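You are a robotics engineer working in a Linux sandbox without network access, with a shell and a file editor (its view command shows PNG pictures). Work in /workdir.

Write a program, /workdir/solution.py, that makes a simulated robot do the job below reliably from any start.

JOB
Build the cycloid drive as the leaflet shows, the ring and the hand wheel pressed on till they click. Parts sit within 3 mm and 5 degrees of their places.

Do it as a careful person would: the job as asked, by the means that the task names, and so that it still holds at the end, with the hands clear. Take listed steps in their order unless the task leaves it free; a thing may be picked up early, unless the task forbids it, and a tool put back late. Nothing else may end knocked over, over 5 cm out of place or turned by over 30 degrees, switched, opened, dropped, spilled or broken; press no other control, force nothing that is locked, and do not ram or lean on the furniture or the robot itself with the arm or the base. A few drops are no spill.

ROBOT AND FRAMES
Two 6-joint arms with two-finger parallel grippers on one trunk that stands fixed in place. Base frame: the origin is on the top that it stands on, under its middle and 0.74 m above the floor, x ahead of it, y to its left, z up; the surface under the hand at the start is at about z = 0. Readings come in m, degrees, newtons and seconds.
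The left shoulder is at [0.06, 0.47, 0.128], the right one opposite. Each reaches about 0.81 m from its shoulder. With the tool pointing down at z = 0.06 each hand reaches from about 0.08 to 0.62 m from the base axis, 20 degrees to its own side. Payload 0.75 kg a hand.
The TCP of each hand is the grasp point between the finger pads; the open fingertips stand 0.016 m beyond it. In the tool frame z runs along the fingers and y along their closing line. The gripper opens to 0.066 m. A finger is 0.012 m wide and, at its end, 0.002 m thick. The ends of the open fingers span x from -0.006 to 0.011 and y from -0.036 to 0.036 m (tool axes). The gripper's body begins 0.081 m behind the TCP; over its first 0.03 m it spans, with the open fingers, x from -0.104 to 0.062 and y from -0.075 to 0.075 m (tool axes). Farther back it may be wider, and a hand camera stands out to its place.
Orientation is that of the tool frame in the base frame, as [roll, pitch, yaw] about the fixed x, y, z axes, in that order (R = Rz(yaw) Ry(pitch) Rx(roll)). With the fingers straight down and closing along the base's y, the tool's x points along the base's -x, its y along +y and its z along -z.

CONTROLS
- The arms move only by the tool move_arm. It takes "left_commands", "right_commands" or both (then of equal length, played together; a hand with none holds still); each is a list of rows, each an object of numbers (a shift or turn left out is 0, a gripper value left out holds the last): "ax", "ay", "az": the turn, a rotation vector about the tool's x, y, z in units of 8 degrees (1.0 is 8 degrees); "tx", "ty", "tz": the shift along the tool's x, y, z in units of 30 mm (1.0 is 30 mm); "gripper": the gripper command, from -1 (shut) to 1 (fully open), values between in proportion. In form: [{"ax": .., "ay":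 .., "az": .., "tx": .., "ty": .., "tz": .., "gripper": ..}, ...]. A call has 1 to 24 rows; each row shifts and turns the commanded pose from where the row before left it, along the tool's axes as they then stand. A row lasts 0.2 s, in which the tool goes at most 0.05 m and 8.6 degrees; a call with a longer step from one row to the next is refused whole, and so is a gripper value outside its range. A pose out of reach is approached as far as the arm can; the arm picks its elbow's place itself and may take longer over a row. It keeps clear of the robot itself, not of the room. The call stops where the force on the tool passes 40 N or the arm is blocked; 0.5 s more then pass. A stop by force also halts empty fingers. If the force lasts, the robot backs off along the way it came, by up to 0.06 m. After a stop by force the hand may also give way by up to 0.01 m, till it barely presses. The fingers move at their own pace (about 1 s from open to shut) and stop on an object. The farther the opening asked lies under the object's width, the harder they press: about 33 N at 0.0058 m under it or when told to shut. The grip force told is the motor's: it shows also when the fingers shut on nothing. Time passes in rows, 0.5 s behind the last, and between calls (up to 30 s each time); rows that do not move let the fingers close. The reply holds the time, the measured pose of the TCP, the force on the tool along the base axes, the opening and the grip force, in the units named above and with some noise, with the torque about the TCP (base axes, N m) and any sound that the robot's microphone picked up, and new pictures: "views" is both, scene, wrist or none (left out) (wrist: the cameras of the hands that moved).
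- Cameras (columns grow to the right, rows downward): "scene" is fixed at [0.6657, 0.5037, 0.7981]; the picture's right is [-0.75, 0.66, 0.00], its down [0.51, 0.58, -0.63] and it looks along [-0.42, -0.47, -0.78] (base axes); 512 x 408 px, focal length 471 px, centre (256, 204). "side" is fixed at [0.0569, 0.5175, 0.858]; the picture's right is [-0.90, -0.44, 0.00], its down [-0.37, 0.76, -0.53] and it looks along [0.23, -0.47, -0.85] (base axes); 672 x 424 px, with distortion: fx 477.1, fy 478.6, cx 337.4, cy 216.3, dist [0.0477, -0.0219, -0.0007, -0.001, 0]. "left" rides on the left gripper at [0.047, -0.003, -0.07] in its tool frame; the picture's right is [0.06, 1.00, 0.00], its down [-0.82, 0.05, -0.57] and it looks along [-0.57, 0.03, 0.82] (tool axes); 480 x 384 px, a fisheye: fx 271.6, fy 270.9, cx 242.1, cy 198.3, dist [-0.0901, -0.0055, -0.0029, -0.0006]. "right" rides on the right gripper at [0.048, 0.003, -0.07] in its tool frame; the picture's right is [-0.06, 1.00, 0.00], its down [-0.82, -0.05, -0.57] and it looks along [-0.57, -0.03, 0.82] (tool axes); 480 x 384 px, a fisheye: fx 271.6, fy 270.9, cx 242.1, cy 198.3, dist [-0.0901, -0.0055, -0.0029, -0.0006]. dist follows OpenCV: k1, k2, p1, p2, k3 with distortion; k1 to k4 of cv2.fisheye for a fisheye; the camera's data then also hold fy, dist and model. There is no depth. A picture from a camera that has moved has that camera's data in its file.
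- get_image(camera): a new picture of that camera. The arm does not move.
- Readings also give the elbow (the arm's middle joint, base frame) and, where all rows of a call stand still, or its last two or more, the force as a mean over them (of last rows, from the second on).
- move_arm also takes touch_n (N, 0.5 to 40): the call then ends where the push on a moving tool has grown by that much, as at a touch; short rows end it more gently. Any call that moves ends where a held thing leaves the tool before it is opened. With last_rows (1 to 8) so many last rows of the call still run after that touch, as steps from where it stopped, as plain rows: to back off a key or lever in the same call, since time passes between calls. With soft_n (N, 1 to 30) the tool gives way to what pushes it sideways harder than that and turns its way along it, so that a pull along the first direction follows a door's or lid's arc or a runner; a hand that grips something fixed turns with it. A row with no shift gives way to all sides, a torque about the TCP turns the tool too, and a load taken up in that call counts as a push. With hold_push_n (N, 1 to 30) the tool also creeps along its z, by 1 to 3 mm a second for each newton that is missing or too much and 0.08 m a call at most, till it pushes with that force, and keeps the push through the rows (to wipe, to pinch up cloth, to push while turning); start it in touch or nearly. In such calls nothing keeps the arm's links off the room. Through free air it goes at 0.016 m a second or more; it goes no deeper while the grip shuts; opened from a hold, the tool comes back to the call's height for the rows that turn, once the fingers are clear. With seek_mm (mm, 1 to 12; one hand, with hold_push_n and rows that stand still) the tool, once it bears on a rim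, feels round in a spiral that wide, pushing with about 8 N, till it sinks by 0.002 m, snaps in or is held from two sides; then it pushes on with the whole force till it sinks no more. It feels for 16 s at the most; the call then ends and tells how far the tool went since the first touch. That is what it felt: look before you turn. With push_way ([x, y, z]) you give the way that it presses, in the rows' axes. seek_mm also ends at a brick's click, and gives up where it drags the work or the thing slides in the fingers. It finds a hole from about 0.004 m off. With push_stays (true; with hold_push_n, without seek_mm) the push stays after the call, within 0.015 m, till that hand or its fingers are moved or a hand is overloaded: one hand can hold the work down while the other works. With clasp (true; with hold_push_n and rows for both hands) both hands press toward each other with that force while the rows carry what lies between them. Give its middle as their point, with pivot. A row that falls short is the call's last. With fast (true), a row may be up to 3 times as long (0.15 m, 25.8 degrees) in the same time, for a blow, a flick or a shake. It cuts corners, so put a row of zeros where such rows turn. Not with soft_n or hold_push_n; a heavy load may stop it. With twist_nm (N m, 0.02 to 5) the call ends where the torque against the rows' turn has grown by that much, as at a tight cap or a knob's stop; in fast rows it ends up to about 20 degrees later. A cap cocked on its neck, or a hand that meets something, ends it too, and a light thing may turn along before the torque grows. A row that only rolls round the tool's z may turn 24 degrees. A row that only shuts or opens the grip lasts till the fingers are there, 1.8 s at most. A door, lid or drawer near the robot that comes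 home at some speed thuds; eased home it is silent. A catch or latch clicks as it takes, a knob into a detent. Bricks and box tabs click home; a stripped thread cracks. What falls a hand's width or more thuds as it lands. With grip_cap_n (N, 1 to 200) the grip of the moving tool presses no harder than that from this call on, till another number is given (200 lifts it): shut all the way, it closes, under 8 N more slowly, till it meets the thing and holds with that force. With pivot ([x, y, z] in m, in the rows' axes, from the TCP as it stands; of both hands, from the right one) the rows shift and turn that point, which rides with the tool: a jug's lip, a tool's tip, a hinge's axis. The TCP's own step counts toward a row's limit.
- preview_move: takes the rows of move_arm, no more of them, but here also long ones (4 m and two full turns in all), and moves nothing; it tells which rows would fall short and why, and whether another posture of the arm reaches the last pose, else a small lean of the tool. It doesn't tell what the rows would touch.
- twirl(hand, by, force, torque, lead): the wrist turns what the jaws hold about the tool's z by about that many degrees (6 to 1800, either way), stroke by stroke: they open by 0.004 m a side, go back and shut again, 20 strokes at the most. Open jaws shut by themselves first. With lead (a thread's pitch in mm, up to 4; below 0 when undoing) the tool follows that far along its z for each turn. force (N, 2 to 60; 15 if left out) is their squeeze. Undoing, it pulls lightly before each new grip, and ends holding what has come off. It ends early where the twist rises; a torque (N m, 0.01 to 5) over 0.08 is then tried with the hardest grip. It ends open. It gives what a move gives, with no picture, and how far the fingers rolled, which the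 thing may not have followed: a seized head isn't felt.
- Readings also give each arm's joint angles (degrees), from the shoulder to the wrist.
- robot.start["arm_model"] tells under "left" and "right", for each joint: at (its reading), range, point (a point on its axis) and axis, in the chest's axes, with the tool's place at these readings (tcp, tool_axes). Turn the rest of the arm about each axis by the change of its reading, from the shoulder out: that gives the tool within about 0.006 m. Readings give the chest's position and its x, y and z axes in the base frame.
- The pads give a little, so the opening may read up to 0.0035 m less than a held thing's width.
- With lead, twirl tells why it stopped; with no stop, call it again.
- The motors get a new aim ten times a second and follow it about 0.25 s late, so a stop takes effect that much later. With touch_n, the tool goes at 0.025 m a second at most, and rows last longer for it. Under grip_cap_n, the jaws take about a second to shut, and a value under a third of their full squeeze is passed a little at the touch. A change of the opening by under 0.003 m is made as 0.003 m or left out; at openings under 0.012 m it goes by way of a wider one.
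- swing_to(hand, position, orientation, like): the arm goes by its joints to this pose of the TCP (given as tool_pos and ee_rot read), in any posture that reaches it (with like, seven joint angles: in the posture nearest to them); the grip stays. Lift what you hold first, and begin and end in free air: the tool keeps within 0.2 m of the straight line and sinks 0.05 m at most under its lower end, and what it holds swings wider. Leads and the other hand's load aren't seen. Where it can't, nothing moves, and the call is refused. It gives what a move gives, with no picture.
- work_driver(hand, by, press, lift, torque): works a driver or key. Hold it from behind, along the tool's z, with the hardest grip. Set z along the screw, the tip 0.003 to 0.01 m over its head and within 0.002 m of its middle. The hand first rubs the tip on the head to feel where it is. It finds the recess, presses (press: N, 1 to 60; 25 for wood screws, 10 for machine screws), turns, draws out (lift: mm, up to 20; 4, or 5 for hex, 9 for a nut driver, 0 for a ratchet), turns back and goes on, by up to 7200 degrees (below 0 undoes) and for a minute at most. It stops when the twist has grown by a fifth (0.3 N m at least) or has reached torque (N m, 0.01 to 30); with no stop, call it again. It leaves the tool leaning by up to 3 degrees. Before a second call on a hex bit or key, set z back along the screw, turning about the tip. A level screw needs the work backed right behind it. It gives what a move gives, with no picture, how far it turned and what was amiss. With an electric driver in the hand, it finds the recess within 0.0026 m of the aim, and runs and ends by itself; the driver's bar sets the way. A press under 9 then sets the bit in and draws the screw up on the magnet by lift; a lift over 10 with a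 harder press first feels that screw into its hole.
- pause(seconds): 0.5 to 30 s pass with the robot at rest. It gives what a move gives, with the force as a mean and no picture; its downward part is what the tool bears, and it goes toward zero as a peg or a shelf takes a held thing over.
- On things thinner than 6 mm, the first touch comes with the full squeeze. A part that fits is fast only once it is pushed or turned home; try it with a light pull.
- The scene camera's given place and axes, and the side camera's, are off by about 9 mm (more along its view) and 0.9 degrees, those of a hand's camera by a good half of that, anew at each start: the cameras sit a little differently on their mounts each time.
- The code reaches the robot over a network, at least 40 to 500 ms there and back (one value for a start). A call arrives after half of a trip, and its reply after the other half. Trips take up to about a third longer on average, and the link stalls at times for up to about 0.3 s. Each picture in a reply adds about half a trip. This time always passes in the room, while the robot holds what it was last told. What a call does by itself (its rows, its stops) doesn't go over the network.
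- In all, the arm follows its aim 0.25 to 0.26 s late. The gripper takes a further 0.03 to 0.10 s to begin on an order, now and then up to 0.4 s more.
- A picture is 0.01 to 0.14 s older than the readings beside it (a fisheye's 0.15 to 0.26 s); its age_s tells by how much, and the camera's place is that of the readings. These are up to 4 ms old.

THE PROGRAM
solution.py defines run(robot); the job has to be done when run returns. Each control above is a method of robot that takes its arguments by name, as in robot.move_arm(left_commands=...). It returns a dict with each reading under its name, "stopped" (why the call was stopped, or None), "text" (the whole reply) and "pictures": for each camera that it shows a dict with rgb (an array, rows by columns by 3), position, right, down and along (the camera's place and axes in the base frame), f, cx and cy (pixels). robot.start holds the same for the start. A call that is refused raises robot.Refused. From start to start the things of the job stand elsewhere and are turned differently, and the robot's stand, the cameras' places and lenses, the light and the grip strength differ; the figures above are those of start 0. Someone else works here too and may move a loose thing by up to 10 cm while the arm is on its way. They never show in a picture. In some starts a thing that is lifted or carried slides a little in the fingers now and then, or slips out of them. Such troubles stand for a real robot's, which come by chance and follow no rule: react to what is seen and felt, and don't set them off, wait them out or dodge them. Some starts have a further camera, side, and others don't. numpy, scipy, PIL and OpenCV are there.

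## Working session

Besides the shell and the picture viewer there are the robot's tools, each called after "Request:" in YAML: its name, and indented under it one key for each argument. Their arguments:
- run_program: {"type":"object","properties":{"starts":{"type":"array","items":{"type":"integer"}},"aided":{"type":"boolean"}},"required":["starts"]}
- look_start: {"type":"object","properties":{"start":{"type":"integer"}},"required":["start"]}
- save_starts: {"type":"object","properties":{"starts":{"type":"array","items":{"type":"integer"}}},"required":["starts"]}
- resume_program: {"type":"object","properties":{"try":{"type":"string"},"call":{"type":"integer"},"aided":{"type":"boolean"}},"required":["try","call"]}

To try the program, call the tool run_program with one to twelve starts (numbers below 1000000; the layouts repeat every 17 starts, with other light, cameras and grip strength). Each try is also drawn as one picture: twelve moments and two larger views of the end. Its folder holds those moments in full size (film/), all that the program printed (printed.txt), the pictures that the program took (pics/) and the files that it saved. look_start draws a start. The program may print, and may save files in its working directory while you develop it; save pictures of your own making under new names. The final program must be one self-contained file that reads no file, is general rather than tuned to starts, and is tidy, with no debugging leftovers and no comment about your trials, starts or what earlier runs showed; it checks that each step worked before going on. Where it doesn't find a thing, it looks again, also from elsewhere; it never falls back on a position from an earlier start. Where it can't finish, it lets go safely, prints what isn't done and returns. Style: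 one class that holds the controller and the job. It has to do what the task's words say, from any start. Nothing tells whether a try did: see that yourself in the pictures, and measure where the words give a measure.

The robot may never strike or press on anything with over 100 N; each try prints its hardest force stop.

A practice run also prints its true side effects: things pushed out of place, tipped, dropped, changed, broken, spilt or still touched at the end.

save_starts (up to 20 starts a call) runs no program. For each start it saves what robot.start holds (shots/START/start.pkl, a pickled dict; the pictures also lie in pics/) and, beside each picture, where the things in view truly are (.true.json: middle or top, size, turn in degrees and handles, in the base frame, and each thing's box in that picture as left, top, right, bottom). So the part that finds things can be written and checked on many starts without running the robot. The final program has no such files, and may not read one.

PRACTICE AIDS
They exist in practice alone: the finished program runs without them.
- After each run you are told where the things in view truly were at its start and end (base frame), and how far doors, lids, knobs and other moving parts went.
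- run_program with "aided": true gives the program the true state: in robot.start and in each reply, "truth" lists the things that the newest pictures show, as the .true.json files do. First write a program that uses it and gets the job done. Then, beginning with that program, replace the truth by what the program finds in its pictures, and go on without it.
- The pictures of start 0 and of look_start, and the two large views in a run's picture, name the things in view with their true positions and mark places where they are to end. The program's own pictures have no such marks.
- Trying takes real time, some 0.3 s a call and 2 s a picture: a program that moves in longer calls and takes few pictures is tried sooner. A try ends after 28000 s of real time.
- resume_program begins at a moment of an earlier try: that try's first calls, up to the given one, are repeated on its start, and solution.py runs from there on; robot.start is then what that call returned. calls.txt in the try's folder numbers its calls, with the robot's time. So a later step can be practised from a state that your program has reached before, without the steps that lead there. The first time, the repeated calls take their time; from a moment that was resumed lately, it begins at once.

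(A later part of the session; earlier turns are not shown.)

```bash
cd /workdir/dev; wc -l *.py; cat p1_tools.py
```

```text
    47 base0.py
     6 build.py
    26 colours.py
    11 e1.py
    16 e2.py
    21 e3.py
    16 e4.py
    24 e5.py
    24 e6.py
    36 errmodel.py
    34 fitbase.py
    33 fitbase2.py
    18 fitbase3.py
    47 fitfinger.py
    52 fitshape.py
     8 grid.py
    91 hooks.py
    22 kin0.py
    26 lib.py
    11 mont.py
     8 mv.py
   416 p1_tools.py
   234 p2_parts.py
   468 p3_class.py
   292 p4_job.py
    13 plot.py
    10 sf.py
    13 showlog.py
    17 steps.py
    11 survey.py
    14 t1.py
    18 t2.py
   107 vis0.py
  2190 total
"""Builds the cycloid drive with two soft arms, guided by the cameras on the hands.

The joint readings are off by degrees, so each arm is first calibrated from pictures of its
own fingers and of the drive's base. Every part is then found by its colour, measured by its
edges on the table and again in the hand, lowered into place and looked at once more.
Lengths are in metres and angles in radians; only the shapes are drawn in millimetres.
"""
from itertools import product
from types import SimpleNamespace as Record

import cv2
import numpy as np
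from scipy.spatial import ConvexHull
from scipy.spatial.transform import Rotation

MM = 1e-3
DEG = np.pi / 180
TURN = 2 * np.pi
HANDS = ('left', 'right')


# ---------------------------------------------------------------- poses

def pose(shift=(0, 0, 0), turn=(0, 0, 0)):
    T = np.eye(4)
    T[:3, :3] = cv2.Rodrigues(np.array(turn, float))[0]
    T[:3, 3] = shift
    return T


def flat(x=0., y=0., yaw=0., z=0.):
    return pose((x, y, z), (0, 0, yaw))


def raised(T, height):
    return pose((0, 0, height)) @ T


def inv(T):
    back = np.eye(4)
    back[:3, :3] = T[:3, :3].T
    back[:3, 3] = -T[:3, :3].T @ T[:3, 3]
    return back


def twist(x):
    return pose(x[:3], x[3:6])


def untwist(T):
    return np.r_[T[:3, 3], Rotation.from_matrix(T[:3, :3]).as_rotvec()]


def carry(T, points):
    return np.asarray(points) @ T[:3, :3].T + T[:3, 3]


def yaw_of(T):
    return np.arctan2(T[1, 0], T[0, 0])


def tilt_of(T):
    return np.arccos(min(T[2, 2], 1.))


def wrap(angle, period=TURN):
    return (angle + period / 2) % period - period / 2


def turned_like(T, other, period):
    """Of the poses in which a thing looks as it does at T, the one turned most like the other."""
    turn = yaw_of(other) - yaw_of(T)
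    return T @ flat(yaw=turn - wrap(turn, period) if period else turn)


def apart(A, B):
    return np.linalg.norm(A[:2, 3] - B[:2, 3])


def spread(level, height, tilt, yaw):
    """Covariance of a pose from its standard deviations in millimetres and degrees."""
    return np.diag(np.square([level * MM, level * MM, height * MM, tilt * DEG, tilt * DEG, yaw * DEG]))


# ---------------------------------------------------------------- arms

SHOULDER = {'left': np.array([0.06, 0.47, 0.128]), 'right': np.array([0.06, -0.47, 0.128])}
UPPER_ARM, FOREARM, HAND = np.array([0.05955, 0, 0.3]), 0.3, 0.19975
JOINT_LOW = np.array([-150, -70, 30, -80, 12, -166]) * DEG
JOINT_HIGH = np.array([150, 66, 170, 80, 120, 166]) * DEG
REACH = 0.592                       # longest distance from shoulder to wrist that is used
DEAD_BAND = np.array([0.2, 1.0, 0.4, 0.13, 0.2, 0.2]) * DEG
STIFFNESS = np.array([43, 265, 227, 10.4, 37, 10.4])   # of the motors, in N m per radian
LAG = np.array([0.13, 0.08, 0.08, 0.17, 0.18, 0.17]) - 0.08     # seconds by which joints trail the quickest
DOWN = pose(turn=(0, np.pi, 0))
FULL_GAP = 0.066
TIP = np.array([0.0048, 0, 0.016])  # middle of the fingertips in the tool frame


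def about_z(a):
    c, s = np.cos(a), np.sin(a)
    return np.array([[c, -s, 0], [s, c, 0], [0, 0, 1]])


def about_y(a):
    c, s = np.cos(a), np.sin(a)
    return np.array([[c, 0, s], [0, 1, 0], [-s, 0, c]])


def chain(hand, q):
    """Pose of the tool, and for each joint its axis and a point on it."""
    waist = about_z(q[0])
    upper = waist @ about_y(q[1])
    fore = upper @ about_y(q[2])
    rolled = fore @ about_z(q[3])
    bent = rolled @ about_y(q[4])
    shoulder = SHOULDER[hand]
    elbow = shoulder + upper @ UPPER_ARM
    wrist = elbow + fore[:, 2] * FOREARM
    T = np.eye(4)
    T[:3, :3] = bent @ about_z(q[5])
    T[:3, 3] = wrist + bent[:, 2] * HAND
    axes = np.array([waist[:, 2], waist[:, 1], waist[:, 1], fore[:, 2], rolled[:, 1], bent[:, 2]])
    return T, axes, np.array([shoulder, shoulder, elbow, wrist, wrist, wrist])


def wrist_of(hand, T):
    return T[:3, 3] - T[:3, 2] * HAND - SHOULDER[hand]


def joints_for(hand, T):
    wrist, upper = wrist_of(hand, T), np.linalg.norm(UPPER_ARM)
    crook = np.arctan2(UPPER_ARM[0], UPPER_ARM[2])
    bend = np.arccos(np.clip((wrist @ wrist - upper ** 2 - FOREARM ** 2) / (2 * upper * FOREARM), -1, 1))
    waist = np.arctan2(wrist[1], wrist[0])
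    lean = (np.arctan2(np.hypot(wrist[0], wrist[1]), wrist[2]) - crook
            - np.arctan2(FOREARM * np.sin(bend), upper + FOREARM * np.cos(bend)))
    M = (about_z(waist) @ about_y(lean + bend + crook)).T @ T[:3, :3]
    return np.array([waist, lean, bend + crook, np.arctan2(M[1, 2], M[0, 2]),
                     np.arccos(np.clip(M[2, 2], -1, 1)), np.arctan2(M[2, 1], -M[2, 0])])


def joint_effects(hand, q, point):
    """Shift of a point and turn of the tool per unit of each joint, as a 6 x 6 matrix."""
    _, axes, pivots = chain(hand, q)
    return np.vstack([np.cross(axes, point - pivots).T, axes.T])


def misreading(hand, q):
    """Maps an arm's 12 error terms (6 offsets, 6 for sag under its weight) to joint errors."""
    T, axes, pivots = chain(hand, q)
    levers = ((1, pivots[3] - pivots[1]), (2, pivots[3] - pivots[2]), (3, 0.1 * T[:3, 2]),
              (4, 0.1 * T[:3, 2]), (3, 0.1 * T[:3, 0]), (4, 0.1 * T[:3, 0]))
    sag = np.zeros((6, 6))
    for i, (joint, lever) in enumerate(levers):
        sag[joint, i] = axes[joint, 1] * lever[0] - axes[joint, 0] * lever[1]
    return np.hstack([np.eye(6), sag])


def friction(hand, q):
    """For each joint, the middle and half width of the range of command offsets that leave it at rest."""
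    out = np.hypot(*(chain(hand, q)[2][3] - SHOULDER[hand])[:2])
    return np.c_[np.array([0, -2.85, -1.1, 0, 0, 0]) * out * DEG, DEAD_BAND + np.eye(6)[1] * 2 * (out - 0.35) * DEG]


def read_pose(reply, hand):
    turn = Rotation.from_euler('xyz', reply[hand + '_ee_rot'], degrees=True)
    return pose(reply[hand + '_tool_pos'], turn.as_rotvec())


def row_between(A, B):
    step = untwist(inv(A) @ B) / np.repeat([30 * MM, 8 * DEG], 3)
    return dict(zip(('tx', 'ty', 'tz', 'ax', 'ay', 'az'), map(float, step)))


# ---------------------------------------------------------------- cameras

def view_of(picture):
    T = pose(picture['position'])
    T[:3, :3] = Rotation.from_matrix(np.array([picture['right'], picture['down'], picture['along']]).T).as_matrix()
    return Record(rgb=picture['rgb'].astype(np.float32), T=T, hand=None, colours=None,
                  f=np.array([picture['f'], picture.get('fy', picture['f'])]),
                  c=np.array([picture['cx'], picture['cy']]),
                  dist=np.array(picture.get('dist', np.zeros(5))), fisheye=picture.get('model') == 'fisheye')


def project(view, P):
    """Pixels of points given in the camera's frame."""
    k = view.dist
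    if view.fisheye:
        r = np.maximum(np.hypot(P[..., 0], P[..., 1]), 1e-9)
        angle = np.minimum(np.arctan2(r, P[..., 2]), 1.3)
        s = angle * angle
        xy = P[..., :2] * (angle * (1 + s * (k[0] + s * (k[1] + s * (k[2] + s * k[3])))) / r)[..., None]
    else:
        xy = P[..., :2] / np.maximum(P[..., 2:], 1e-3)
        x, y = xy[..., 0], xy[..., 1]
        s = np.minimum(x * x + y * y, 1.)
        gain = 1 + s * (k[0] + s * (k[1] + s * k[4]))
        xy = np.stack([x * gain + 2 * k[2] * x * y + k[3] * (s + 2 * x * x),
                       y * gain + k[2] * (s + 2 * y * y) + 2 * k[3] * x * y], -1)
    return xy * view.f + view.c


def in_picture(view, uv):
    inside = (uv > 3).all(-1) & (uv < np.array(view.rgb.shape[1::-1]) - 4).all(-1)
    return inside & (np.linalg.norm(uv - view.c, axis=-1) < 0.9 * view.f[0]) if view.fisheye else inside


def sample(image, uv, how=cv2.INTER_LINEAR):
    uv = np.asarray(uv, np.float32)
    return cv2.remap(image, uv[..., 0], uv[..., 1], how, borderMode=cv2.BORDER_REPLICATE)


def behind(planes, points, eye):
    """Which points a convex solid, given by its planes, hides from the eye."""
    at_point = points @ planes[:, :3].T + planes[:, 3]
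    change = planes[:, :3] @ eye + planes[:, 3] - at_point
    crossing = -at_point / np.where(abs(change) < 1e-12, 1e-12, change)
    enters = np.where(change < 0, crossing, 0).max(-1).clip(0)
    leaves = np.where(change >= 0, crossing, 1).min(-1).clip(None, 1)
    return enters < leaves


# ---------------------------------------------------------------- shapes

# Weights of red, green and blue that make a thing brighter than what lies round it.
LIGHT, DARK, WHITE = (.33, .34, .33), (-.33, -.34, -.33), (.5, -.2, .6)
RED, YELLOW, BLUE, GREEN = (.7, -.5, -.2), (.5, .2, -.7), (-.6, -.1, .7), (-.45, .9, -.45)


def circle(radius, x=0., y=0.):
    angles = np.linspace(0, TURN, int(np.clip(radius * 4, 16, 120)), endpoint=False)
    return np.c_[x + radius * np.cos(angles), y + radius * np.sin(angles)]


def round_of(count, radius, start=0.):
    return [(radius * np.cos(a), radius * np.sin(a)) for a in start + np.arange(count) * TURN / count]


def polygon(corners, step=3.):
    corners = np.array(corners, float)
    return np.vstack([np.linspace(a, b, max(1, int(np.linalg.norm(b - a) / step)), endpoint=False)
                      for a, b in zip(corners, np.roll(corners, -1, 0))])


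def cycloid(pins, radius, roller, throw):
    t = np.linspace(0, TURN, 150, endpoint=False)
    lean = np.arctan2(np.sin((1 - pins) * t), radius / (throw * pins) - np.cos((1 - pins) * t))
    rim = radius * np.exp(1j * t) - roller * np.exp(1j * (t + lean)) - throw * np.exp(1j * pins * t)
    return np.c_[rim.real, rim.imag]


def knob(lobes, radius, depth):
    t = np.linspace(0, TURN, 12 * lobes, endpoint=False)
    return (radius + depth * np.cos(lobes * t))[:, None] * np.c_[np.cos(t), np.sin(t)]


def spoke(angle, length, root, tip):
    """An arm that tapers from the half width root, 12 mm out, to a round end of radius tip."""
    side = np.linspace(12 - 1j * root, length - 1j * tip, 10, endpoint=False)
    rim = np.r_[side, length + tip * np.exp(1j * np.linspace(-np.pi / 2, np.pi / 2, 11)), side[::-1].conj()]
    rim = rim * np.exp(1j * angle)
    return np.c_[rim.real, rim.imag]


def prism(loops, foot, top, hue=None, edges='tcbv'):
    """An upright solid from an outline and its holes. Of its edges those named are looked for:
    t the top's far rim, c its near rim as a crease, s the same by hue, b the foot's near rim, v the sides."""
    loops = [loops[0]] + [loop[::-1] for loop in loops[1:]]
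    corner = loops[0].min(0) - 1
    plan = np.zeros(np.ceil((loops[0].max(0) + 1 - corner) * 5).astype(int)[::-1] + 1, np.uint8)
    cv2.fillPoly(plan, [np.round((loop - corner) * 80).astype(np.int32) for loop in loops], 1, shift=4)
    along = np.vstack([np.roll(loop, -1, 0) - np.roll(loop, 1, 0) for loop in loops])
    along /= np.linalg.norm(along, axis=1)[:, None]
    zero = np.zeros(len(along))
    return Record(points=np.c_[np.vstack(loops) * MM, zero], along=np.c_[along, zero],
                  out=np.c_[along[:, 1], -along[:, 0], zero], rim=len(loops[0]), foot=foot * MM, top=top * MM,
                  plan=plan, corner=corner * MM, hue=hue, edges=edges if hue else '')


def covers(solid, xy):
    ij = np.round((xy - solid.corner) * 5000).astype(int)
    rows, columns = solid.plan.shape
    return solid.plan[ij[..., 1].clip(0, rows - 1), ij[..., 0].clip(0, columns - 1)] > 0


def hidden(shape, points, eye):
    """Which points the shape hides from an eye above it."""
    hit = np.zeros(len(points), bool)
    way = (eye - points)[:, :2] / np.maximum(eye[2] - points[:, 2:], 1e-3)
    for solid in shape:
        low = np.maximum(points[:, 2:] + 0.3 * MM, solid.foot)
        rise = low + np.linspace(0, 1, 12) * (solid.top - low) - points[:, 2:]
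        hit |= covers(solid, points[:, None, :2] + rise[..., None] * way[:, None]).any(1) & (low[:, 0] < solid.top)
    return hit


def edges_of(shape, eye):
    """The shape's edges as the eye sees them: rows of point, direction, outward way and hue."""
    rows, up = [], np.array([0, 0, 1.])
    for solid in shape:
        facing = ((eye - solid.points) * solid.out).sum(1)
        for edge, chosen, z, hue in (('t', facing <= 0, solid.top, solid.hue), ('c', facing > 0, solid.top, LIGHT),
                                     ('s', facing > 0, solid.top, solid.hue), ('b', facing > 0, solid.foot, solid.hue)):
            if edge in solid.edges:
                rows.append(np.c_[solid.points + z * up, solid.along, solid.out, np.tile(hue, (len(facing), 1))][chosen])
        if 'v' in solid.edges:
            here, then = facing[:solid.rim], np.roll(facing[:solid.rim], -1)
            for i in np.nonzero(here * then < 0)[0]:
                share = here[i] / (here[i] - then[i])
                point = (1 - share) * solid.points[i] + share * solid.points[(i + 1) % solid.rim]
                rows += [np.r_[point + z * up, up, solid.out[i], solid.hue][None]
                         for z in np.arange(solid.foot + 1.5 * MM, solid.top - MM, 1.5 * MM)]
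    rows = np.vstack(rows)
    return rows[~hidden(shape, rows[:, :3] + 0.4 * MM * rows[:, 6:9], eye)]


def finger_edges(gap):
    """The outline of both fingers in the tool frame, in rows like those of edges_of."""
    lines = (((-0.12, 0, 16), (-16.7, 4.54, -30), (-1, -1, 0), np.linspace(0.04, 1, 24)),
             ((9.73, 1.74, 16), (16.5, 16.45, -18), (1, 1, 1), np.linspace(0.04, 1, 24)),
             ((9.73, 0, 16), (-0.12, 0, 16), (0, -1, 1), np.linspace(0.15, 0.85, 6)))
    rows = []
    for side, (start, end, out, shares) in product((-1, 1), lines):
        mirror, way = np.array([1, side, 1]), np.subtract(end, start)
        rows += [np.r_[((start + share * way) * MM + [0, gap / 2 - 0.09 * MM, 0]) * mirror,
                       way / np.linalg.norm(way) * mirror, out * mirror, DARK] for share in shares]
    return np.array(rows)


# One finger as two convex solids, with y counted outward from the face of its tip.
FINGER = [np.array(corners) * MM for corners in (
    [(-0.6, -0.3, 16.4), (10.2, -0.3, 16.4), (-0.6, 2.3, 16.4), (10.2, 2.3, 16.4), (17.5, 3, -18), (17.5, 17.5, -18),
     (-13, 17.5, -18), (-31, 7.5, -66), (-31, 34, -66), (17.5, 7.5, -66), (17.5, 34, -66)],
    [(x, y, z) for x in (-10, 18) for y, z in ((12, -18), (17.5, -18), (60, -52), (60, -81), (12, -81))])]
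FINGER_PLANES = [np.unique(ConvexHull(corners).equations.round(7), axis=0) for corners in FINGER]


def behind_fingers(points, eye, gap):
    """Which points, given like the eye in the tool frame, the fingers hide."""
    hit = np.zeros(points.shape[:-1], bool)
    for side, planes in product((-1, 1), FINGER_PLANES):
        mirror, shift = np.array([1, side, 1]), np.array([0, gap / 2, 0])
        hit |= behind(planes, points * mirror - shift, eye * mirror - shift)
    return hit


# ---------------------------------------------------------------- fitting a shape to a picture

def find_edges(view, edges, T, span):
    """For each edge point: where the picture has it, the direction across it and its contrast."""
    P, along, out, hue = np.hsplit(edges, 4)
    uv = project(view, carry(T, P))
    along = project(view, carry(T, P + 1e-4 * along)) - uv
    along /= np.linalg.norm(along, axis=1)[:, None] + 1e-12
    across = np.c_[along[:, 1], -along[:, 0]]
    across *= np.sign(((project(view, carry(T, P + 1e-4 * out)) - uv) * across).sum(1))[:, None]
    per_pixel = 2 if span < 6 else 1
    offsets = np.arange(-span - 2, span + 2.01, 1 / per_pixel)
    line = uv[:, None] + offsets[:, None] * across[:, None]
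    profile = sum(sample(view.rgb, line + k * along[:, None], cv2.INTER_CUBIC) for k in (-1, 0, 1)) / 3
    profile = (profile * hue[:, None]).sum(2)
    slope = (profile[:, :-2 * per_pixel] - profile[:, 2 * per_pixel:]) / 2
    before, middle, after = slope[:, :-2], slope[:, 1:-1], slope[:, 2:]
    offsets = offsets[per_pixel + 1:-per_pixel - 1]
    peaks = np.where((middle >= before) & (middle > after), middle, 0)
    best = np.arange(len(P)), (peaks * np.exp(-0.5 * (offsets / span) ** 2)).argmax(1)
    fraction = 0.5 * (before - after)[best] / np.minimum((before - 2 * middle + after)[best], -1e-6)
    return uv + across * (offsets[best[1]] + fraction.clip(-1, 1) / per_pixel)[:, None], across, peaks[best]


def fit_pose(view, outline, guess, covariance, spans):
    """Fits a thing's pose in the camera's frame to the edges that outline(pose) gives.

    Besides the pose it returns the share of edges found and what the picture alone says:
    a twist x of that pose costs |root @ x + rest|^2. A seventh unknown takes up blur's bias."""
    prior = np.zeros((7, 7))
    prior[:6, :6], prior[6, 6] = np.linalg.inv(covariance), 1 / 0.25 ** 2
    T, bias = guess, 0.
    for span in spans:
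        edges = outline(T)
        if len(edges) < 14:
            return None
        found, across, contrast = find_edges(view, edges, T, span)
        scale = max(0.45, span / 5)
        for _ in range(4):
            P = carry(T, edges[:, :3])
            uv = project(view, P)
            miss = ((uv - found) * across).sum(1) + bias
            pull = np.stack([((project(view, P + 1e-5 * axis) - uv) * across).sum(1) / 1e-5 for axis in T[:3, :3].T], 1)
            J = np.c_[pull, np.cross(edges[:, :3], pull), np.ones(len(P))]
            weight = (contrast > 3) * contrast / (contrast + 6) / (1 + (miss / scale) ** 2) / (1.3 * scale) ** 2
            H, g = J.T @ (weight[:, None] * J), J.T @ (weight * miss)
            step = -np.linalg.solve(H + prior, g + prior @ np.r_[untwist(inv(guess) @ T), bias])
            T, bias = T @ twist(step), bias + step[6]
    g = g + H @ step
    share = H[:6, 6] / (H[6, 6] + prior[6, 6])
    values, vectors = np.linalg.eigh(H[:6, :6] - np.outer(share, H[6, :6]))
    values = np.sqrt(values.clip(1e-3))
    good = (contrast > 3) & (abs(miss) < 1)
    return Record(T=T, edges=edges, good=good, share=good.mean(), root=values[:, None] * vectors.T,
                  rest=vectors.T @ (g[:6] - share * (g[6] + prior[6, 6] * bias)) / values)


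def edge_scores(view, edges, T, shifts, blur):
    """How well the edges suit the picture under each of the shifts, given in the thing's frame."""
    _, across, _ = find_edges(view, edges, T, 1)
    image = cv2.GaussianBlur(view.rgb, (0, 0), blur)
    uv = project(view, carry(T, edges[:, :3] + shifts[:, None]))
    step = sample(image, uv - 1.5 * blur * across) - sample(image, uv + 1.5 * blur * across)
    return np.tanh((step * edges[:, 9:]).sum(2) / 25).mean(1)


def lattice(*axes):
    return np.stack(np.meshgrid(*axes, indexing='ij'), -1).reshape(-1, len(axes))
```

```bash
cd /workdir/dev; cat p2_parts.py
```

```text
# ---------------------------------------------------------------- the parts

PINS = round_of(7, 45)
PLATE, PIN_TOP, THROW = 10, 36, 3.5


def pin(radius, top, x=0., y=0.):
    return [prism([circle(radius - 0.07, x, y)], top - 1.3, top - 0.3, LIGHT, 'tc'),
            prism([circle(radius, x, y)], PLATE, top - 1.3, DARK, 'b')]


def ramp(value, low, high):
    return ((value - low) / (high - low)).clip(0, 1)


# Colour tests on the logarithms of red/green, blue/green and brightness, relative to the table.
def is_dark(red, blue, light):
    return ramp(-light, 0.2, 0.4) * ramp(red + blue, -0.04, 0.08) * ramp(-abs(red - blue), -0.4, -0.25)


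def is_white(red, blue, light):
    return ramp(red + blue, 0.02, 0.16) * ramp(light, -0.2, 0.05) * ramp(-abs(red - blue), -0.3, -0.2)


def is_red(red, blue, light):
    return ramp(red, 0.4, 0.7) * ramp(blue, -0.6, -0.4)


def is_yellow(red, blue, light):
    return ramp(-blue, 0.4, 0.7) * ramp(red, -0.1, 0.1)


def is_green(red, blue, light):
    return ramp(-red, 0.15, 0.35) * ramp(-blue, 0.1, 0.3)


def is_blue(red, blue, light):
    return ramp(blue - red, 0.5, 0.9)


def is_bluish(red, blue, light):
    return ramp(blue - red, 0.08, 0.35) * ramp(blue, 0.05, 0.2)


def holds(point, turns, start=0.):
    return [(*point, start + i * TURN / turns) for i in range(turns)]


# shape: in the part's own frame, whose origin lies under its axis (held: the shape to look for in
# the hand); period: the turn after which it looks the same (0: any); bands: height of its middle,
# radii where its colour is and where it is not; lies: its foot's height when found; holds: places
# of the fingertips and turns of the hand; width: the gap of the fingers that hold it; play: by how
# much more they open to pass over it; seat: x and z of its place on the base; gates: the heights
# of its foot at which it has to thread onto something, each with its shift in x and its leeway.
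KINDS = {kind.name: kind for kind in (
    Record(name='base', period=TURN, radius=88, height=PIN_TOP, lies=0, colour=is_dark, bands=(9, 0, 58, 90, 100),
           shape=[prism([polygon([(-62, -62), (62, -62), (62, 62), (-62, 62)])], 3.3, PLATE, DARK, 'tb')]
           + pin(2.5, 30) + [solid for x, y in PINS for solid in pin(3.5, PIN_TOP, x, y)]),
    Record(name='roller', period=0, radius=8, height=18, lies=0, colour=is_white, bands=(16, 4, 8, 12, 18),
           shape=[prism([circle(7.88), circle(4.2)], 0, 17.8, WHITE, 'tc')],
           held=[prism([circle(7.88), circle(4.2)], 0.4, 17.8, WHITE, 'tcb')],
           holds=holds((0, 0, 7), 24), width=16, play=12, seat=(0, PLATE), gates=[(PIN_TOP, 0, 0.45)]),
    Record(name='cam', period=TURN, radius=13, height=42, lies=0, colour=is_red, bands=(18, 0, 6, 26, 32),
           shape=[prism([circle(9.55, THROW)], 0.5, 10, RED, 'tbv'), prism([circle(6)], 10, 41.2, RED, 'tv')],
           holds=holds((0, 0, 27), 24), width=12, play=14, seat=(0, PLATE), gates=[(30, 0, 0.4)]),
    Record(name='bearing', period=0, radius=16, height=10, lies=0, colour=is_bluish, bands=(10, 11, 15, 19, 25),
           shape=[prism([circle(16), circle(10)], 0, 9.6), prism([circle(14.5), circle(11.5)], 9.6, 10, BLUE, 'ts')],
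           holds=holds((0, 0, 4), 24), width=32, play=10, seat=(THROW, PLATE), gates=[(52, -2.5, 1.2), (20, 0, 0.35)]),
    Record(name='disc', period=TURN / 6, radius=40, height=10, lies=9, colour=is_yellow, bands=(17, 18, 34, 47, 55),
           shape=[prism([cycloid(7, 45, 8.35, THROW), circle(16.2)]
                        + [circle(6.8, *at) for at in round_of(6, 26.5, 30 * DEG)], 0.4, 10, YELLOW, 'tcb')],
           holds=holds((0, 0, 5.5), 6), width=44, play=6, seat=(THROW, PLATE), gates=[(28, 0, 0.5), (20, 0, 0.35)]),
    Record(name='flange', period=TURN / 3, radius=33, height=27, lies=0, colour=is_blue, bands=(22, 7, 13, 40, 46),
           shape=[prism([circle(12.8), circle(6.5)], 14.6, 26.5, BLUE, 'tc')]
           + [prism([spoke(a * DEG, 26.5, 8.5, 6.5)], 8.5, 14.6, BLUE, 'tb') for a in (30, 150, 270)],
           holds=holds((0, 0, 18), 24), width=26, play=12, seat=(0, 11.5), gates=[(44, 0, 0.35), (20, 0, 0.5)]),
    Record(name='ring', period=TURN / 7, radius=54, height=6, lies=9, colour=is_green, bands=(14, 38, 52, 60, 67),
           shape=[prism([circle(53.9), circle(36.4)] + [circle(4.15, *at) for at in PINS], 0.3, 6, GREEN, 'tcb')],
           holds=[(x, y, 0.8, np.arctan2(y, x) + side * TURN / 4) for x, y in round_of(7, 45, TURN / 14) for side in (-1, 1)],
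           width=17.5, play=10, seat=(0, 28), gates=[(PIN_TOP, 0, 0.4)]),
    Record(name='wheel', period=TURN / 8, radius=20, height=18, lies=0, colour=is_dark, bands=(12, 0, 16, 27, 33),
           shape=[prism([knob(8, 18.8, 0.94)], 4, 16.8, DARK, 'tb')],
           holds=holds((0, 0, 8), 8, TURN / 16), width=37, play=12, seat=(0, 39), gates=[(52, 0, 0.35)]))}
BASE, ROLLER, CAM, BEARING, DISC, FLANGE, RING, WHEEL = KINDS.values()

# The leaflet's stand, seen from the middle of its front edge: width, depth, height, lean of its face.
LEAFLET = Record(width=0.42, depth=0.193, height=0.265, lean=0.55)
TABLE = np.array([[-0.14, -0.56], [0.62, 0.56]])    # the part of the table within reach


def behind_leaflet(points):
    """Signed distances of points, given in the leaflet's frame, from the five planes that bound it."""
    return points @ LEAFLET_PLANES[:, :3].T + LEAFLET_PLANES[:, 3]


LEAFLET_PLANES = np.array([np.array([-1, 0, LEAFLET.lean, 0]) / np.hypot(1, LEAFLET.lean), [1, 0, 0, -LEAFLET.depth],
                           [0, 1, 0, -LEAFLET.width / 2], [0, -1, 0, -LEAFLET.width / 2], [0, 0, 1, -LEAFLET.height]])

# Points on the bulk of a hand, and balls (x, y, z, radius) round the post between the arms.
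HAND_BULK = np.vstack([lattice([-0.104, -0.05, 0, 0.062], [-0.075, 0, 0.075], [-0.081, -0.12]),
                       lattice([-0.14], [-0.03, 0.03], [-0.11, -0.16]), lattice([-0.04, 0.04], [-0.04, 0.04], [-0.2]),
                       [(0.06, 0, -0.06)]])
POST = np.array([(0, 0, 0.0, 0.046), (0, 0, 0.025, 0.046), (0, 0, 0.06, 0.04)]
                + [(-0.45 * (z - 0.07), 0, z, 0.028) for z in np.arange(0.09, 0.5, 0.03)])


LEANS = np.array([0, 7, -7, 14, -14, 21, -21]) * DEG


def grasp(hold, lean):
    """The tool's pose in a part's frame, leaning about the closing line of the fingers."""
    x, y, z, yaw = hold
    return flat(x * MM, y * MM, yaw, z * MM) @ pose(turn=(0, lean, 0)) @ DOWN @ pose(-TIP)


def finger_points(gap):
    ridge = np.array([(0, 2, 16), (10, 2, 16), (-6, 9, 0), (13, 9, 0), (-13, 17, -18), (17, 17, -18),
                      (0, 35, -32), (0, 55, -48)]) * MM + [0, gap / 2, 0]
    return np.vstack([ridge, ridge * [1, -1, 1]])


# ---------------------------------------------------------------- finding things by colour

def colours_at(view, points):
    """Colour logarithms where the points (rows by columns) appear, and which of them are in sight."""
    if view.colours is None:
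        image = np.log(cv2.GaussianBlur(view.rgb, (0, 0), 0.8) + 10)
        view.colours = np.dstack([image[..., 0] - image[..., 1], image[..., 2] - image[..., 1], image.mean(2)])
        top = lattice(np.arange(-0.05, 0.45, 0.01), np.arange(-0.4, 0.4, 0.01), [0])
        colours, seen = colours_at(view, top[None])
        table = colours[:, seen].T
        if len(table) > 20:
            table = table[table[:, 2] >= np.percentile(table[:, 2], 30)]
            table = table[table[:, :2].sum(1) <= np.percentile(table[:, :2].sum(1), 70)]
            view.colours -= np.median(table, 0)
    P = carry(inv(view.T), points)
    uv = project(view, P)
    seen = in_picture(view, uv) & (P[..., 2] > 0.02)
    if view.hand:
        seen[seen] = ~behind_fingers(carry(view.mount, P[seen]), view.mount[:3, 3], view.gap - 2 * MM)
    return np.moveaxis(sample(view.colours, uv), -1, 0), seen


def spots(view, kind, area, leaflet=None):
    """Places within the area where the view has the kind's colour in its size: rows of score, x, y."""
    level, *radii = np.array(kind.bands) * MM
    step = max(1.5 * MM, radii[1] / 14)
    xs, ys = (np.arange(low - radii[3], high + radii[3], step) for low, high in area.T)
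    points = lattice(xs, ys, [level]).reshape(len(xs), len(ys), 3)
    colours, seen = colours_at(view, points)
    eye = view.T[:3, 3]
    seen &= np.linalg.norm(points[..., :2] - eye[:2], axis=2) < 1.5 * eye[2]
    if leaflet is not None:
        seen[seen] = ~behind(LEAFLET_PLANES, carry(inv(leaflet), points[seen]), carry(inv(leaflet), eye))
    grid = np.arange(-int(radii[3] / step), int(radii[3] / step) + 1) * step
    distance = np.hypot(grid[:, None], grid)
    match, score = (kind.colour(*colours) * seen).astype(np.float32), 0
    for sign, inner, outer, least in ((1, *radii[:2], 0.6), (-1, *radii[2:], 0.35)):
        band = ((distance >= inner) & (distance <= outer)).astype(np.float32)
        sums = [cv2.filter2D(image, -1, band / band.sum(), borderType=cv2.BORDER_CONSTANT)
                for image in (match, seen.astype(np.float32))]
        score = score + np.where(sums[1] > least, sign * sums[0] / sums[1].clip(least), -1)
    score = score.astype(np.float32)
    peaks = (score >= cv2.dilate(score, np.ones((len(grid) // 2 | 1,) * 2))) & (score > 0.35)
    found = []
    for row in sorted(np.c_[score[peaks], points[peaks][:, :2]], key=lambda row: -row[0]):
        if all(np.linalg.norm(row[1:] - other[1:]) > radii[2] for other in found):
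            found.append(row)
    return found


def find_leaflet(views):
    """The pose of the leaflet's stand: where paper stands behind bare table in all the views."""
    half = LEAFLET.width / 2
    face = lattice([0], np.linspace(-half + 0.008, half - 0.008, 15), [0.008, 0.03, 0.07])
    face[:, 0] = LEAFLET.lean * face[:, 2]
    bare = np.vstack([lattice([-0.008, -0.03], np.linspace(-half, half, 15), [0]),
                      lattice([0, 0.02], [-half - 0.05, -half - 0.012, half + 0.012, half + 0.05], [0])])
    best = np.array([0.45, 0, 0])
    for span in ((0.15, 0.2, 0.3), (0.024, 0.04, 0.08), (0.006, 0.01, 0.02)):
        tries = best + lattice(*(np.linspace(-s, s, n) for s, n in zip(span, (15, 11, 7))))
        points = np.stack([carry(flat(*at), np.vstack([face, bare])) for at in tries])
        score = 0
        for view in views:
            (red, blue, light), seen = colours_at(view, points)
            paper = np.tanh((red + blue - 0.08) / 0.04) * (abs(red + blue) < 0.3) * (light > -0.45) * seen
            score = score + paper[:, :len(face)].sum(1) - paper[:, len(face):].sum(1)
        best = tries[score.argmax()]
    return flat(*best)


def outline_in(view, shape, others=()):
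    """Gives the shape's edges that the view shows at a pose; others, which may hide them, are
    (shape, pose, attached), with the pose in the shape's frame if attached, else in the camera's."""
    def outline(T):
        edges = edges_of(shape, inv(T)[:3, 3])
        P = carry(T, edges[:, :3] + 0.6 * MM * edges[:, 6:9])
        keep = in_picture(view, project(view, P))
        if view.hand:
            keep &= ~behind_fingers(carry(view.mount, P), view.mount[:3, 3], view.gap)
        for other, where, attached in others:
            back = inv(T @ where if attached else where)
            keep &= ~hidden(other, carry(back, P), back[:3, 3])
        return edges[keep]
    return outline


def search(view, outline, guess, reach, turns):
    """The level shifts within reach and the turns of the guess whose edges suit the picture, best first."""
    shifts = lattice(*[np.linspace(-reach, reach, 13)] * 2, [0])
    blur = max(1, reach / 9 * view.f[0] / np.linalg.norm(guess[:3, 3]))
    found = []
    for turn in turns:
        T = guess @ flat(yaw=turn)
        edges = outline(T)
        if len(edges) >= 14:
            scores = edge_scores(view, edges, T, shifts, blur)
            found.append((scores.max(), T @ pose(shifts[scores.argmax()])))
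    return [T for _, T in sorted(found, key=lambda entry: -entry[0])]


# ---------------------------------------------------------------- calibration

ARM_TERMS = 18      # 6 joint offsets, 6 terms of sag, 6 for the camera's mount
ARM_DOUBT = np.r_[np.array([1.5, 1.5, 1.5, 3, 3, 3]) * DEG, [0.04] * 6, [5 * MM] * 3, [0.45 * DEG] * 3]
UNMODELLED = spread(0.4, 0.5, 0.2, 0.12)


def sighting(fit, doubt):
    """Weights and offset of a fit's residual, allowing for a further doubt about the pose."""
    soften = np.linalg.inv(np.linalg.cholesky(np.eye(6) + fit.root @ doubt @ fit.root.T))
    return Record(T=fit.T, root=soften @ fit.root, rest=soften @ fit.rest, settled=False)
```

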